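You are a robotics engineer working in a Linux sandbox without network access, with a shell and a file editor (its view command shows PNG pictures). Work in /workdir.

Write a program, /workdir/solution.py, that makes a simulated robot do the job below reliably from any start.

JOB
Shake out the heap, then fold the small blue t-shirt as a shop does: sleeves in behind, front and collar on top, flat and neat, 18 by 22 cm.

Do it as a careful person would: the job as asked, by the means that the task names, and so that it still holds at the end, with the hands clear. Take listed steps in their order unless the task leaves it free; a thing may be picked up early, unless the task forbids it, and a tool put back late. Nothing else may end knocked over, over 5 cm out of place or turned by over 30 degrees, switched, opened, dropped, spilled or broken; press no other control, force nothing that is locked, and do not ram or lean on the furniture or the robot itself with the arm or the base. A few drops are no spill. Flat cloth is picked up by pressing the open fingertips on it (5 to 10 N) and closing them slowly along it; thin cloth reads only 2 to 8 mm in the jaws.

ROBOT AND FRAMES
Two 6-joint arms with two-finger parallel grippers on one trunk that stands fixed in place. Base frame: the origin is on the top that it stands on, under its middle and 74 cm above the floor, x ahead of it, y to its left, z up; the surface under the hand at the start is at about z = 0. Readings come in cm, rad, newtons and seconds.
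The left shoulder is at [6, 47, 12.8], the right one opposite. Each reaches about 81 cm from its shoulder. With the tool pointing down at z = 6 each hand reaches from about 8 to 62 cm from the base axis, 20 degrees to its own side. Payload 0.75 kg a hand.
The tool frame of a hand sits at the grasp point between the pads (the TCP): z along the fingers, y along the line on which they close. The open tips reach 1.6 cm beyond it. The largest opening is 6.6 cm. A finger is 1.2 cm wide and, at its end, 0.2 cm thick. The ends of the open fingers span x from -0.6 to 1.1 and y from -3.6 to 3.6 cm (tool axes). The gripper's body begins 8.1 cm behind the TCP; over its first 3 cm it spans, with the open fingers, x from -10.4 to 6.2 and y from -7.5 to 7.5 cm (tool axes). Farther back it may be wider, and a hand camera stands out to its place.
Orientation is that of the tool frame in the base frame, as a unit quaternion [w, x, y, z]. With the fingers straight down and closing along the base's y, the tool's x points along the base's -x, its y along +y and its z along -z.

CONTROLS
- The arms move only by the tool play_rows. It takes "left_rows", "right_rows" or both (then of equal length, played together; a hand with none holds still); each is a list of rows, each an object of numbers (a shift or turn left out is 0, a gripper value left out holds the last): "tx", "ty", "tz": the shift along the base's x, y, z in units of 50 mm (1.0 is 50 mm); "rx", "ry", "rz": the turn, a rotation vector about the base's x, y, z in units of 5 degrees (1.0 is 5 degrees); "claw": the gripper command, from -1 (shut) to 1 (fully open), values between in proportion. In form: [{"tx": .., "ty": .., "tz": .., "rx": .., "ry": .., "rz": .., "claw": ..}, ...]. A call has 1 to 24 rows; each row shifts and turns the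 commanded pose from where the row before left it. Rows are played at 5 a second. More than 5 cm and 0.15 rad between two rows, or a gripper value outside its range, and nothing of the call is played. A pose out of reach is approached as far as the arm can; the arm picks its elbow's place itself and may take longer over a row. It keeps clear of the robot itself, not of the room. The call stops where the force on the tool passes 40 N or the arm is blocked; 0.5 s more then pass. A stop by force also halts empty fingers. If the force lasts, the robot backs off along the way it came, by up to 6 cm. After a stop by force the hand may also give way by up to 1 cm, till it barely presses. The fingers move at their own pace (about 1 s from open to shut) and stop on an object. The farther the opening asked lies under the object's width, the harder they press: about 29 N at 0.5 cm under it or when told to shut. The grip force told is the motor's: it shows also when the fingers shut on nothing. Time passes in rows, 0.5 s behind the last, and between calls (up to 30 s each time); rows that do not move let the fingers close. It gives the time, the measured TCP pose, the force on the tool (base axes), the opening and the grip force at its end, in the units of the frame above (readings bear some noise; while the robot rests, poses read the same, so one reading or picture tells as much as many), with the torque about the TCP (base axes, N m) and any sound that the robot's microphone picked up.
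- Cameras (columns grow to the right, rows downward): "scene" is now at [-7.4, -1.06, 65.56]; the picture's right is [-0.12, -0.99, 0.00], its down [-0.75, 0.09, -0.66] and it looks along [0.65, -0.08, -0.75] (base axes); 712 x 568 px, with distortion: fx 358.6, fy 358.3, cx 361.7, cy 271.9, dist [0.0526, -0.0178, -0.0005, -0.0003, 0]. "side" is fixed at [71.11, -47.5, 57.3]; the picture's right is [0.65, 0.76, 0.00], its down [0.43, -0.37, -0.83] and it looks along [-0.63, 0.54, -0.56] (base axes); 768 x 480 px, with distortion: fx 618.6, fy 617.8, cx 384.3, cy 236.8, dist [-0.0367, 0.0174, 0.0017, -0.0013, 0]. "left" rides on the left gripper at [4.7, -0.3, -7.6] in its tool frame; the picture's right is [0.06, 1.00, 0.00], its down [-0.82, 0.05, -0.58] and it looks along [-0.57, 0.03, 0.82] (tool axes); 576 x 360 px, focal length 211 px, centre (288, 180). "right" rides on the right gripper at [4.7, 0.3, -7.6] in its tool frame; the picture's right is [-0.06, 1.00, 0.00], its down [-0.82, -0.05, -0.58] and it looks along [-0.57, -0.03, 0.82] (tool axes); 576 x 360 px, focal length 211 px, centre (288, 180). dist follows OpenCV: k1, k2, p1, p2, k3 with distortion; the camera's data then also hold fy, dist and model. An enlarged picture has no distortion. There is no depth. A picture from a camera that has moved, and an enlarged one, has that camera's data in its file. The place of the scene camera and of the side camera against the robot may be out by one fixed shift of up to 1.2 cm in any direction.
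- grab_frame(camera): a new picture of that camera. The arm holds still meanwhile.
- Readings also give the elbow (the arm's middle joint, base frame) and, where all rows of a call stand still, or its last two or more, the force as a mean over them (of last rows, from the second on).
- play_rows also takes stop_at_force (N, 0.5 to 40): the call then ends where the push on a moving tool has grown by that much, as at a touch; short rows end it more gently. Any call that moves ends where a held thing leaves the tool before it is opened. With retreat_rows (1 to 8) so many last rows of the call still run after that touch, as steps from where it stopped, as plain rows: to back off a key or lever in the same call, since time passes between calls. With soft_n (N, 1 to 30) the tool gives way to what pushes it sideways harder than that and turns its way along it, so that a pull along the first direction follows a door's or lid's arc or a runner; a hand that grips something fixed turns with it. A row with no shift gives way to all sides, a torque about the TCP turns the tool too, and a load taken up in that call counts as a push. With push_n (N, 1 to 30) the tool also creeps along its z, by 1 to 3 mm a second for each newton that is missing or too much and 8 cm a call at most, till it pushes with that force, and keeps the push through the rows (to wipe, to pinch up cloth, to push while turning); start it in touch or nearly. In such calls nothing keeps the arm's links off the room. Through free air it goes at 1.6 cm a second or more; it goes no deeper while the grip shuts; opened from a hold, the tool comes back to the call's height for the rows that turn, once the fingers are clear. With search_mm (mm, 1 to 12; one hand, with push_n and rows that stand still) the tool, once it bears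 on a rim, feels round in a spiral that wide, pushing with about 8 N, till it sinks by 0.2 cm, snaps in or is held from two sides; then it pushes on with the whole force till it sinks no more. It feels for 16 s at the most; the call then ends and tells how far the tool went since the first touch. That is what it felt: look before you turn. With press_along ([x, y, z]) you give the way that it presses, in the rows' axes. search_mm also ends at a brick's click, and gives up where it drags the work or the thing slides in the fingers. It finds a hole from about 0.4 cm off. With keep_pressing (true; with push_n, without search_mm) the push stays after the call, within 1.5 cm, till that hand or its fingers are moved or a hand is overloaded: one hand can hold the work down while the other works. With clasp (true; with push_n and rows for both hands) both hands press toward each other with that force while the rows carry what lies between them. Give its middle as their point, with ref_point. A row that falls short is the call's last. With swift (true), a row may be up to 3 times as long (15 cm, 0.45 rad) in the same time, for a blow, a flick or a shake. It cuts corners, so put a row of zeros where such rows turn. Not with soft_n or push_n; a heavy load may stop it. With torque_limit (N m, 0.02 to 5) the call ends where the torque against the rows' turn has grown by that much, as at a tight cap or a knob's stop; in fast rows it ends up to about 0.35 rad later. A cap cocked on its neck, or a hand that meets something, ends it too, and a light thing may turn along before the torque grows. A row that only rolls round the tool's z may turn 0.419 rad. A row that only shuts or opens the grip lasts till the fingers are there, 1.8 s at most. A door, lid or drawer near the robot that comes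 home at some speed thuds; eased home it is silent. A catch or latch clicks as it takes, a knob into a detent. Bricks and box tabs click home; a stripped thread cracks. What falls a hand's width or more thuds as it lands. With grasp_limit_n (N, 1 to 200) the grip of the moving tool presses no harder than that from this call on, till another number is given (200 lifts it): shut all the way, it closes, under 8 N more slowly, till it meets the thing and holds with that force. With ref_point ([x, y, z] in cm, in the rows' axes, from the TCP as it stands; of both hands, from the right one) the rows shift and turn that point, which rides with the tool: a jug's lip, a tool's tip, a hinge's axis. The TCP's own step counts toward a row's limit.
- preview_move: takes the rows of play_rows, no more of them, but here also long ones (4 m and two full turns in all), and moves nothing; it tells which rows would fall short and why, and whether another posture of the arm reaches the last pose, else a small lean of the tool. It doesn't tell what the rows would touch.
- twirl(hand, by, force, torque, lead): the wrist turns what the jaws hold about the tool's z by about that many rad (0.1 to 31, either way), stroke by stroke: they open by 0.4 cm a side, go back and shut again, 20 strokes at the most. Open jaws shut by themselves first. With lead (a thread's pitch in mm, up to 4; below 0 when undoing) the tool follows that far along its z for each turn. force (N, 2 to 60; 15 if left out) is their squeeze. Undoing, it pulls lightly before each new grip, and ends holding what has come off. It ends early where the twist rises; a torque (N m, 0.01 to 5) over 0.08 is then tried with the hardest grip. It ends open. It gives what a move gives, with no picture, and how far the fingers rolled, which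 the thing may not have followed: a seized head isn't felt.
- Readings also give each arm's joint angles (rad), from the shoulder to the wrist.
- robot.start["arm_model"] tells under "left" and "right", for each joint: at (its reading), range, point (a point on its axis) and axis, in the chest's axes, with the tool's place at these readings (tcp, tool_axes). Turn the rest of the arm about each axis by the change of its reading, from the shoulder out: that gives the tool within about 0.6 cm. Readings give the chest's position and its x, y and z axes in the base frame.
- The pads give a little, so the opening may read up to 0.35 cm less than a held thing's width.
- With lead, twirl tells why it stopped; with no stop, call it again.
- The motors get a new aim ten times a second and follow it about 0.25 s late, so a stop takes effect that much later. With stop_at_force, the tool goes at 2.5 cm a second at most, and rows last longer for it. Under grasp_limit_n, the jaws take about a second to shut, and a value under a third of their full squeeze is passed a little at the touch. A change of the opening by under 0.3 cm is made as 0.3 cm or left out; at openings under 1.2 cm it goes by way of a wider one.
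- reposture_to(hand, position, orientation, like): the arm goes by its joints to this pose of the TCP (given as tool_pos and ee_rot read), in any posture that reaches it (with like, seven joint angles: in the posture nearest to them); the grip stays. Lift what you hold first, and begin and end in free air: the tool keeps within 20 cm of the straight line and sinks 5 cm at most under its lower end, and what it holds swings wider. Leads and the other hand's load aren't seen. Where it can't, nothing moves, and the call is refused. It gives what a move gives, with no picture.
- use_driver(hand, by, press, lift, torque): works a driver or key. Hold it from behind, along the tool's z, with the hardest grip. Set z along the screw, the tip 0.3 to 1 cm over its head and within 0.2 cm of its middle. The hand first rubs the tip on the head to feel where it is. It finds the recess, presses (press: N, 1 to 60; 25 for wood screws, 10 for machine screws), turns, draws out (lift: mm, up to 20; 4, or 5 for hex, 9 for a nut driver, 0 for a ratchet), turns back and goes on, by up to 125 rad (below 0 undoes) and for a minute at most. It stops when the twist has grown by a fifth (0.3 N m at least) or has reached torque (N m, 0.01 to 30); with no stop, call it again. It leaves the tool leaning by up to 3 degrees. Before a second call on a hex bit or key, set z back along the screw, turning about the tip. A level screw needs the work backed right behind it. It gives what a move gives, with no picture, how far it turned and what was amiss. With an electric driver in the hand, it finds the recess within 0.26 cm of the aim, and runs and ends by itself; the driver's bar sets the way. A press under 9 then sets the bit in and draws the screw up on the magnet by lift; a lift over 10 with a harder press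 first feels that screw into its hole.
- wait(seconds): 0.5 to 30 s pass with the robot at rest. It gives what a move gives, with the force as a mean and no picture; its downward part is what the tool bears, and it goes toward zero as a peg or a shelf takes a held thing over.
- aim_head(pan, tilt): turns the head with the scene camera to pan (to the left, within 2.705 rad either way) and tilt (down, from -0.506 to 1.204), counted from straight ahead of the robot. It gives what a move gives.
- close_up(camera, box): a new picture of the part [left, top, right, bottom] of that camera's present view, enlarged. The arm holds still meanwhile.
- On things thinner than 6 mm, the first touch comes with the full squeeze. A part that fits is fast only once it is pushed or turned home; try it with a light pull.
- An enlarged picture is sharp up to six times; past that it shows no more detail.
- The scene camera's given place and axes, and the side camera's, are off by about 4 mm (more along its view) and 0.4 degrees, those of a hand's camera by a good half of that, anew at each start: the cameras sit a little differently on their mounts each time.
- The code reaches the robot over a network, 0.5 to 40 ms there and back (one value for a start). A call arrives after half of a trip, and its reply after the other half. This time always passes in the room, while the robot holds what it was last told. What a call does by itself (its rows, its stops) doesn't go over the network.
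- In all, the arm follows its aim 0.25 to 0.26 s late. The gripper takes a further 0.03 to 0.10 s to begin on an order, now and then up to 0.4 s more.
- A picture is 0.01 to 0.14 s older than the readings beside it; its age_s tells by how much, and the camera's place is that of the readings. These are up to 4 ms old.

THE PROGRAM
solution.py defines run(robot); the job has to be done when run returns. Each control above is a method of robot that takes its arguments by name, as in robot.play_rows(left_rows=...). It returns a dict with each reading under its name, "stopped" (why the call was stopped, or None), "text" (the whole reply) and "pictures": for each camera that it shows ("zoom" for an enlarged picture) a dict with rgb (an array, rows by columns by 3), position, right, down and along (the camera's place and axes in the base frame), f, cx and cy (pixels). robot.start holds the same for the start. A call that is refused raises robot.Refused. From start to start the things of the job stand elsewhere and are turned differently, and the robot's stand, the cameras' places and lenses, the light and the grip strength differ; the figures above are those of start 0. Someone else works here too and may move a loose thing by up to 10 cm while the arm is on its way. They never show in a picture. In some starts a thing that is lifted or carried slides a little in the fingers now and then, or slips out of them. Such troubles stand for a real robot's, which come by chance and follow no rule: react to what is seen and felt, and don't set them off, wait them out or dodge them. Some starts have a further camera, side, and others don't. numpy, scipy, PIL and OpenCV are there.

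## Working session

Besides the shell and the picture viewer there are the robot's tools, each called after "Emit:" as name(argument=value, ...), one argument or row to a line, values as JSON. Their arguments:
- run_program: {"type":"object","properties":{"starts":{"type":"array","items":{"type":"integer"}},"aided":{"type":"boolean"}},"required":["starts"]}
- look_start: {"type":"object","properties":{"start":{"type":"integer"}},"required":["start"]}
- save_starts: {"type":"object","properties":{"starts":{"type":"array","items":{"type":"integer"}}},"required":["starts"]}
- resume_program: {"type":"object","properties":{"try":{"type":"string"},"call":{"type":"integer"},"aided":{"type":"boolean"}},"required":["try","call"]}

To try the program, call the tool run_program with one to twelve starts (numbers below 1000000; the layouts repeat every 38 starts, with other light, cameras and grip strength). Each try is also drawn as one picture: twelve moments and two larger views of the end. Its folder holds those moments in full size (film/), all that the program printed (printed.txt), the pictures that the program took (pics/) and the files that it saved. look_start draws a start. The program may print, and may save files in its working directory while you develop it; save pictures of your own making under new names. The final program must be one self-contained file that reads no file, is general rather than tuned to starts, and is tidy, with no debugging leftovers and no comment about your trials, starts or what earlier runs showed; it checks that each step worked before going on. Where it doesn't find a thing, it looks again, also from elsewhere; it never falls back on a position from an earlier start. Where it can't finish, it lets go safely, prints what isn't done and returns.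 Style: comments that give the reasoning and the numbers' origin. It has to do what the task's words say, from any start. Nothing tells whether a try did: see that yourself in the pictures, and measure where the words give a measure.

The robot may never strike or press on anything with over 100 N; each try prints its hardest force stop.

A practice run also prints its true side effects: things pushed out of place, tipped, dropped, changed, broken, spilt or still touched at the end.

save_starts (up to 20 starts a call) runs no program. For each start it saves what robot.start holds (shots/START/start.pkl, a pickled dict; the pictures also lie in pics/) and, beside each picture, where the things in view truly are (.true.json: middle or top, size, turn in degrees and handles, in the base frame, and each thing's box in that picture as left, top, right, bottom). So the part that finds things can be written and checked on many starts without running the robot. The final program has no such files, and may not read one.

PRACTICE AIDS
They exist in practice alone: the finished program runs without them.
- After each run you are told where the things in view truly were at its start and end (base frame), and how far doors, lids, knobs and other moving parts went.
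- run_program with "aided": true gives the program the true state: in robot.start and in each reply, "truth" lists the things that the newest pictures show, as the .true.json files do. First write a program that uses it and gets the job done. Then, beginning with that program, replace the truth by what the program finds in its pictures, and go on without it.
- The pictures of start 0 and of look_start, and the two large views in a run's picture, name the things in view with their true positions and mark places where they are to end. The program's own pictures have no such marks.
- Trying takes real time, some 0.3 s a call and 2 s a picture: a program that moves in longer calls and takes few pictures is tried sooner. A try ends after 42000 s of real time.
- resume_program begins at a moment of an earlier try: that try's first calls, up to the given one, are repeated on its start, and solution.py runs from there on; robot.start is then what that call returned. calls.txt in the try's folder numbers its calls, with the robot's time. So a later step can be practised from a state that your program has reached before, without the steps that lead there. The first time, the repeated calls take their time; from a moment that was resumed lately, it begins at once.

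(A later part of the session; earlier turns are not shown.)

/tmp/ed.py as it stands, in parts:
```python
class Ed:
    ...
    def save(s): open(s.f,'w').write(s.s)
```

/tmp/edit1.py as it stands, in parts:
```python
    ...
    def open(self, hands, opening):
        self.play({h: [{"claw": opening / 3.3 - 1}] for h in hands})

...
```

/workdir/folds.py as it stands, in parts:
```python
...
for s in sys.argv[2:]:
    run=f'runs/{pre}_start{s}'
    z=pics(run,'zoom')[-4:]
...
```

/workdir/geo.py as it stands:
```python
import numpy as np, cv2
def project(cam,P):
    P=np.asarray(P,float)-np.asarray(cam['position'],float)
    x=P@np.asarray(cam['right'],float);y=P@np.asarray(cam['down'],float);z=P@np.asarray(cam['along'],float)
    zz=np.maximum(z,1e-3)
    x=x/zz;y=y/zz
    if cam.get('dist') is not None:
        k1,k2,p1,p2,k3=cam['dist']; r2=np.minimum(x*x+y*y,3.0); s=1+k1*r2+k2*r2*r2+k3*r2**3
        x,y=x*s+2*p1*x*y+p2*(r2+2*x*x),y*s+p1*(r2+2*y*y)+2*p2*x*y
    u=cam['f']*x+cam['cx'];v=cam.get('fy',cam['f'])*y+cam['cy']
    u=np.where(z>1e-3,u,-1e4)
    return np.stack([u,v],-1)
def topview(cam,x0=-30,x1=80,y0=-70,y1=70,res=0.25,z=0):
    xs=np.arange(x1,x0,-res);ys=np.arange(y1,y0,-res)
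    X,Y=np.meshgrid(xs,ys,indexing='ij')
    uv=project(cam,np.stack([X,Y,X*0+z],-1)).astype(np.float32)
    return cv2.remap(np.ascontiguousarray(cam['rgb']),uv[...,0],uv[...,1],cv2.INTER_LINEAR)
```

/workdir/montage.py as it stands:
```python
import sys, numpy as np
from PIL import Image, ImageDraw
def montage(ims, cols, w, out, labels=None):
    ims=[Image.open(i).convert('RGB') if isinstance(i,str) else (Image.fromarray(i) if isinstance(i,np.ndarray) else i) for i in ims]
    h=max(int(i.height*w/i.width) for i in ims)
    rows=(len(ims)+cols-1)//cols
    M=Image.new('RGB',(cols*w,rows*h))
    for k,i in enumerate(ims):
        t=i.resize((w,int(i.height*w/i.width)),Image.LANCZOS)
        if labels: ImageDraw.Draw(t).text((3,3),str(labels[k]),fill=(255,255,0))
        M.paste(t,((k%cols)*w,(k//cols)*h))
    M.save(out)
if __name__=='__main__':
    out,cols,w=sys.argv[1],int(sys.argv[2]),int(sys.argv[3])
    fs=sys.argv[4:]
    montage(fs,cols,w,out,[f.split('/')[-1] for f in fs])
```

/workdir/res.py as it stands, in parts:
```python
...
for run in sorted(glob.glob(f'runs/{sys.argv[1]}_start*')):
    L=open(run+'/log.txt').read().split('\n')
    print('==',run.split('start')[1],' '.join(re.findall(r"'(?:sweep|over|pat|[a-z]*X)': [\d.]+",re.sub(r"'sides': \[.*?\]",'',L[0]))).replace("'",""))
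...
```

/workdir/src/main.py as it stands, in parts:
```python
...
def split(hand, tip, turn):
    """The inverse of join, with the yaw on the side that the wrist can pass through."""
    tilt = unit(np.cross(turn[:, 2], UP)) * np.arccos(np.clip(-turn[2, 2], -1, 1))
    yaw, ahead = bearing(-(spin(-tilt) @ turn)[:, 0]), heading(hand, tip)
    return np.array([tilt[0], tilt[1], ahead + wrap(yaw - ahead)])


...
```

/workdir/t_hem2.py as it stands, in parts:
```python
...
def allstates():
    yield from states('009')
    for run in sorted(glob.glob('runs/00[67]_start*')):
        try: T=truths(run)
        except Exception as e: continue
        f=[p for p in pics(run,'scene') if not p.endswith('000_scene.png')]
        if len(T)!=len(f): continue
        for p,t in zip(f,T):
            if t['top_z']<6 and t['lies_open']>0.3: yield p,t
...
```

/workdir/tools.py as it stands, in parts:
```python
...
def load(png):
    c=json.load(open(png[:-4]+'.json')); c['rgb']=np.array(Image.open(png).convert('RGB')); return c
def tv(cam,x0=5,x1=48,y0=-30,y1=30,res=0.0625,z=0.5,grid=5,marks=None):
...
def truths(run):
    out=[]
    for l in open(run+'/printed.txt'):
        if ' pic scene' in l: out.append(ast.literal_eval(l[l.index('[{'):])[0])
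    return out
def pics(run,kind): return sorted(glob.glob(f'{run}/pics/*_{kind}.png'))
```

View /workdir/v/ends.png

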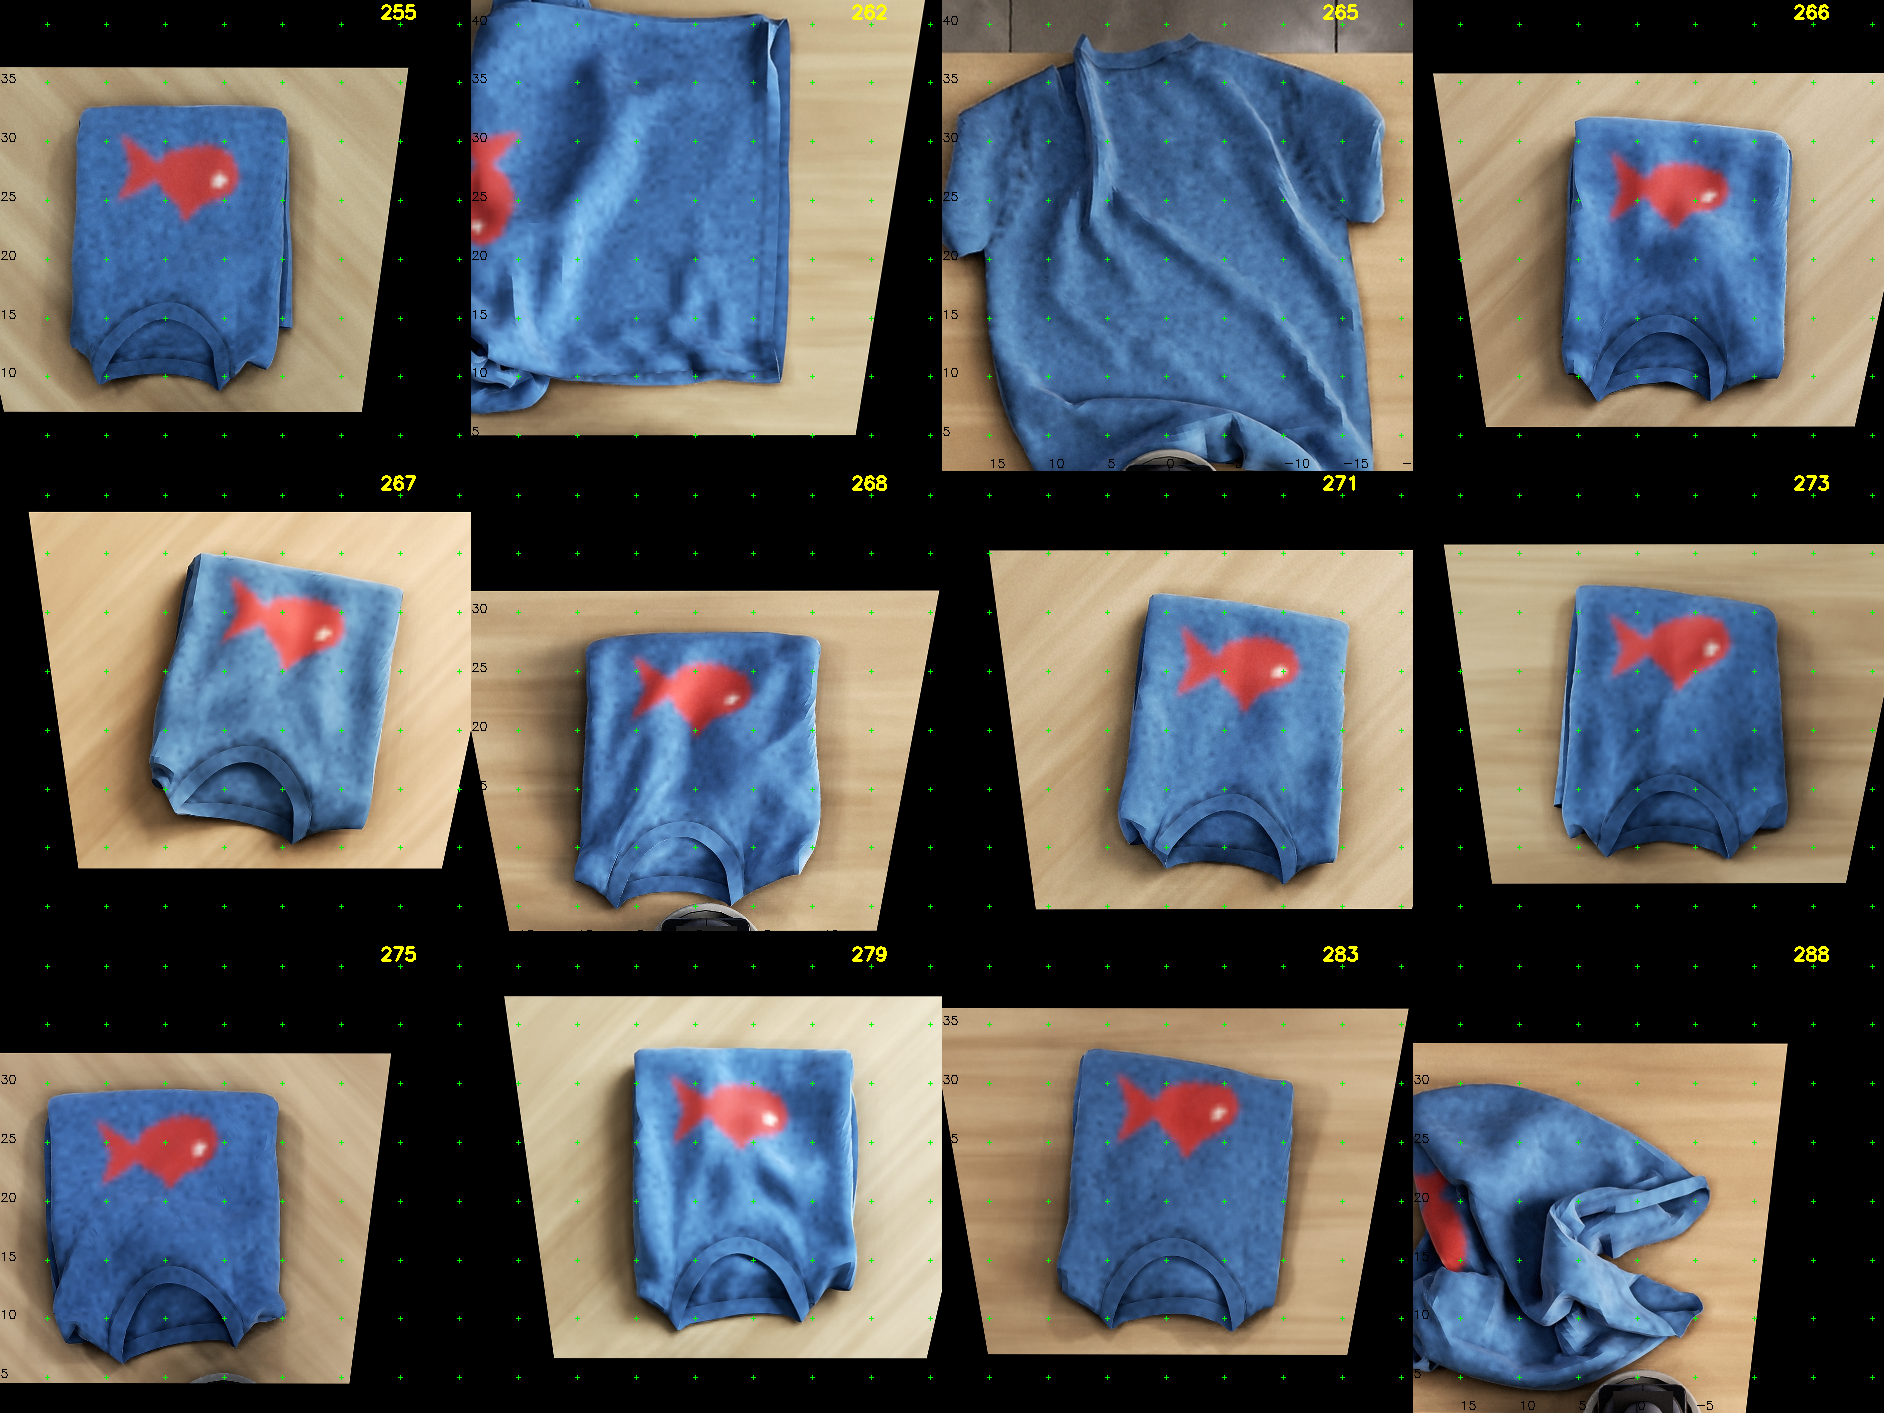

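```bash
cd /workdir; cat > steps.py <<'EOF'
"""steps.py PRE start:n ...: top views from the n-th '== fold' (spread, side 1, side 2, [haul], before pat)"""
import sys,re,numpy as np,cv2
from tools import *
from PIL import Image
pre=sys.argv[1]; rows=[]
for a in sys.argv[2:]:
    s,n=(a.split(':')+['0'])[:2]; run=f'runs/{pre}_start{s}'; L=open(run+'/log.txt').read().split('\n')
    i=[k for k,l in enumerate(L) if l.startswith('== fold')][int(n)]
    k=sum(' pic scene' in x for x in L[:i]); f=[p for p in pics(run,'scene') if not p.endswith('000_scene.png')]
    first=f[k-1].split('/')[-1][:3]
    z=[p for p in pics(run,'zoom') if p.split('/')[-1][:3]>=first][:5]
    ims=[tv(load(p),0,58,-27,27,0.14,0.5,5) for p in z]
    for im,p in zip(ims,z): cv2.putText(im,s+' '+p.split('/')[-1][:3],(250,18),0,0.6,(255,255,0),2)
    rows.append(np.hstack(ims+[ims[0]*0]*(5-len(ims))))
Image.fromarray(np.vstack(rows)).save('v/steps.png')
EOF
python3 steps.py 013 262 265 271 283; for s in 271 283; do grep -B28 -m1 'MISHAP the sh' runs/013_start$s/log.txt | grep -v 'pic ' | cut -c1-170; echo; done
```

```text
side done: width 16.91 length 44.17 lines [8.13, 0.03] [-8.06, -0.03]
pinch {'left': [51.3, 0.8], 'right': [49.5, -14.6]} cost 0.39
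  turns {'left': [-19.0, -5.0, -76.0], 'right': [12.0, -3.0, 74.0]}
  to [51.21, 1.36, 4.0] [49.44, -15.12, 4.0]
  [93] t=120.3 rows=9 stop=None L [51.4, 2.1, 4.7] F[1.2, -1.4, 1.9] w4.24 g0.0 R [49.2, -15.6, 4.2] F[1.0, 0.1, 1.7] w4.22 g0.0
realign left [51.27, 0.82, 0.0] [-0.2, 0.0, 0.0] 0.92
realign right [49.53, -14.58, 0.0] [-0.4, -0.6, 0.0] 0.84
  to [51.01, 1.36, 0.7] [49.04, -15.72, 0.7]
  [97] t=121.5 rows=3 stop=None L [51.0, 1.2, 0.9] F[1.2, -0.9, 4.2] w4.24 g0.1 R [49.0, -15.6, 0.7] F[1.2, 0.9, 1.7] w4.22 g0.1
  [98] t=124.5 rows=5 stop=None L [50.5, 0.7, 0.8] F[-1.2, -0.5, 6.5] w0.32 g31.8 R [48.9, -15.2, -0.1] F[-2.5, -0.6, 8.1] w0.0 g24.4
EMPTY ['right']
  to [48.88, -15.23, 3.95]
  [99] t=126.0 rows=5 stop=None R [48.8, -15.7, 2.6] F[0.2, -0.6, 0.3] w4.82 g0.1
  to [48.41, -15.47, 0.7]
  [100] t=128.2 rows=8 stop=None R [48.2, -15.6, 0.9] F[-4.6, -2.5, -0.2] w4.82 g0.1
  [101] t=130.9 rows=8 stop=None R [48.3, -15.1, -0.0] F[-0.2, 1.8, 6.0] w0.0 g22.5
EMPTY ['right']
  to [48.29, -15.11, 3.97]
  [102] t=132.5 rows=5 stop=None R [48.3, -15.5, 3.4] F[-1.7, -1.8, 0.7] w5.4 g0.0
  to [47.78, -15.22, 0.7]
  [103] t=134.5 rows=7 stop=None R [47.7, -15.4, 1.0] F[-5.6, -3.3, 0.8] w5.4 g0.0
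  [104] t=138.0 rows=11 stop=None R [47.7, -14.6, -0.0] F[-1.5, 0.9, 5.4] w0.0 g25.1
EMPTY ['right']
  to [47.69, -14.62, 3.97]
  [105] t=139.6 rows=5 stop=None R [47.8, -15.3, 3.5] F[-0.8, -1.9, -0.2] w5.98 g0.1
MISHAP the shoulders were not caught

side done: width 16.52 length 43.52 lines [8.17, 0.01] [-8.12, -0.01]
pinch {'left': [48.9, 5.7], 'right': [48.9, -9.4]} cost 0.43
  turns {'left': [-20.0, -1.0, -88.0], 'right': [16.0, -4.0, 77.0]}
  to [48.91, 5.7, 4.0] [48.86, -9.99, 4.0]
  [106] t=138.2 rows=8 stop=None L [49.0, 6.2, 4.6] F[1.3, -1.7, 2.1] w4.21 g0.0 R [48.8, -10.5, 4.4] F[1.2, 1.0, 2.1] w4.21 g0.1
realign left [48.91, 5.7, 0.0] [0.2, 0.2, 0.0] 0.91
realign right [48.91, -9.44, 0.0] [-0.4, 0.2, 0.0] 0.9
  to [49.11, 5.9, 0.7] [48.46, -9.79, 0.7]
  [110] t=140.0 rows=5 stop=None L [48.9, 6.2, 0.4] F[-6.2, 4.4, 0.9] w4.21 g0.0 R [48.0, -10.0, 0.4] F[-5.0, -4.8, 2.6] w4.18 g0.2
  [111] t=142.8 rows=5 stop=None L [49.2, 5.5, 0.4] F[-3.2, 3.2, 7.2] w0.64 g14.8 R [48.9, -10.1, 0.3] F[0.5, -5.3, 9.0] w0.0 g14.9
EMPTY ['right']
  to [48.86, -10.08, 4.31]
  [112] t=144.1 rows=4 stop=None R [48.2, -9.7, 2.8] F[3.2, 2.3, -0.1] w4.84 g0.0
  to [47.81, -9.58, 0.7]
  [113] t=146.3 rows=8 stop=None R [47.6, -9.7, 1.1] F[-3.8, -3.8, -0.3] w4.84 g0.0
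  [114] t=149.1 rows=8 stop=None R [48.0, -9.5, 0.3] F[-3.1, -3.8, 5.5] w0.0 g20.5
EMPTY ['right']
  to [47.96, -9.48, 4.32]
  [115] t=150.7 rows=5 stop=None R [47.8, -9.6, 3.1] F[2.6, 2.4, 0.3] w5.34 g0.0
  to [47.17, -9.37, 0.7]
  [116] t=152.8 rows=8 stop=None R [47.0, -9.5, 1.2] F[-4.4, -3.0, 0.9] w5.34 g0.2
  [117] t=157.0 rows=11 stop=None R [47.1, -9.0, 0.3] F[-1.1, -0.4, 7.3] w0.0 g18.3
EMPTY ['right']
  to [47.07, -9.02, 4.33]
  [118] t=158.6 rows=5 stop=None R [46.9, -9.6, 3.3] F[-1.2, -1.1, 0.3] w5.94 g0.1
MISHAP the shoulders were not caught
```

View /workdir/v/steps.png

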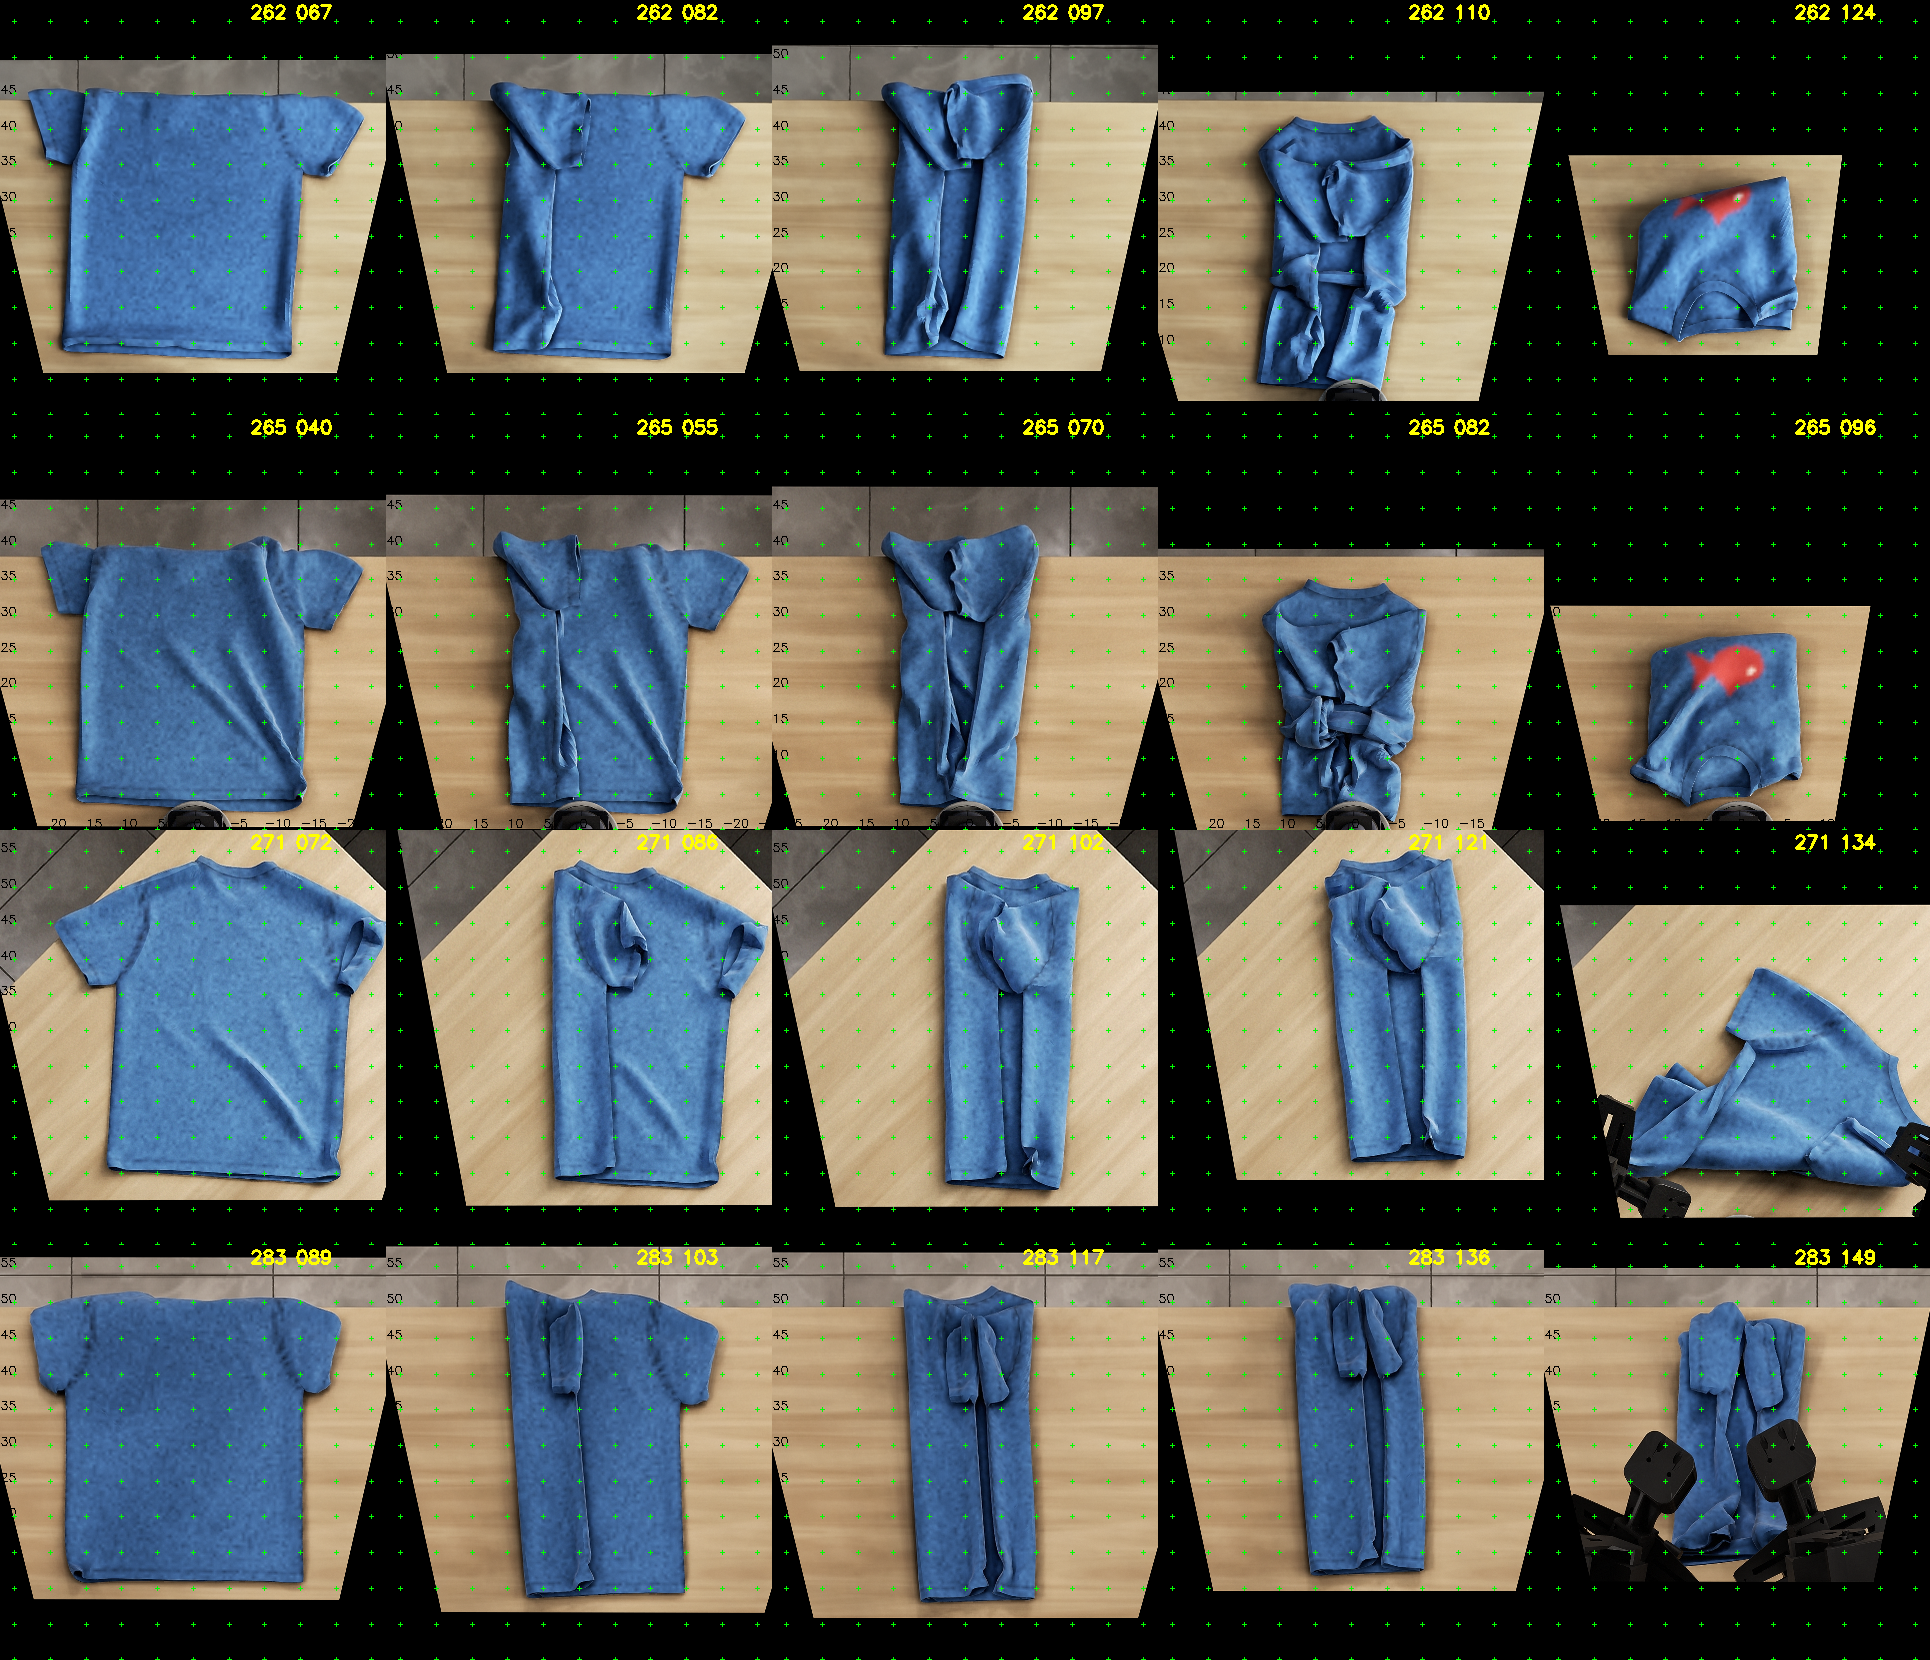

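```bash
cd /workdir; cat > loop.py <<'EOF'
"""loop.py PRE starts: the pictures of the closed loop in fold_side"""
import sys,re,numpy as np,cv2
from tools import *
from PIL import Image
pre=sys.argv[1]; rows=[]
for s in sys.argv[2:]:
    run=f'runs/{pre}_start{s}'; L=open(run+'/log.txt').read().split('\n'); ims=[]
    f=[p for p in pics(run,'scene') if not p.endswith('000_scene.png')]
    for i,l in enumerate(L):
        if l.startswith('fold '):
            p=f[sum(' pic scene' in x for x in L[:i])-1]; im=tv(load(p),15,58,-22,26,0.11,0.5,5); print(s,p[-13:-10],l)
            cv2.putText(im,s+' '+p.split('/')[-1][:3],(250,18),0,0.6,(255,255,0),2); ims.append(im)
    rows.append(np.hstack((ims+[ims[0]*0]*4)[:4]))
Image.fromarray(np.vstack(rows)).save('v/loop.png')
EOF
python3 loop.py 013 262 265 268 266
python3 - <<'EOF'
import glob,re,collections
st=collections.defaultdict(lambda:[0,0,0,0]); low=[]
for run in sorted(glob.glob('runs/01[0-3]_start*')):
    L=open(run+'/log.txt').read().split('\n'); kind=None; n=0
    for i,l in enumerate(L):
        if l.startswith('== '): kind=l[3:]; n=0
        if l.startswith('regrasp'): kind='regrasp'
        if l.startswith('side done'): n+=1
        if l.startswith('pinch'):
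            k=kind if kind!='fold' else ('side' if n<2 else 'across'); hands=re.findall(r"'(\w+)'",l); st[k][0]+=len(hands); e=0
        if l.startswith('EMPTY'):
            e+=1; st[k][e]+=l.count("'")//2
for k,v in st.items(): print(k,v)
EOF
```

```text
262 076 fold [9.76, -0.04] goal [8.3, 0.03] spare -0.6
262 091 fold [-6.53, -0.0] goal [4.22, 0.06] spare 0.5
265 049 fold [4.7, 0.14] goal [8.3, 0.03] spare -0.17
265 064 fold [-5.73, -0.0] goal [4.68, 0.05] spare -0.41
268 075 fold [6.59, 0.08] goal [8.3, 0.03] spare -0.07
268 090 fold [-4.82, -0.06] goal [4.48, 0.07] spare 0.21
266 075 fold [8.73, 0.04] goal [8.3, 0.03] spare 0.79
266 090 fold [-5.14, -0.05] goal [4.59, 0.05] spare 0.66
tips [120, 2, 0, 0]
regrasp [163, 2, 2, 2]
hem [166, 3, 1, 1]
side [136, 3, 2, 2]
across [88, 2, 2, 2]
```

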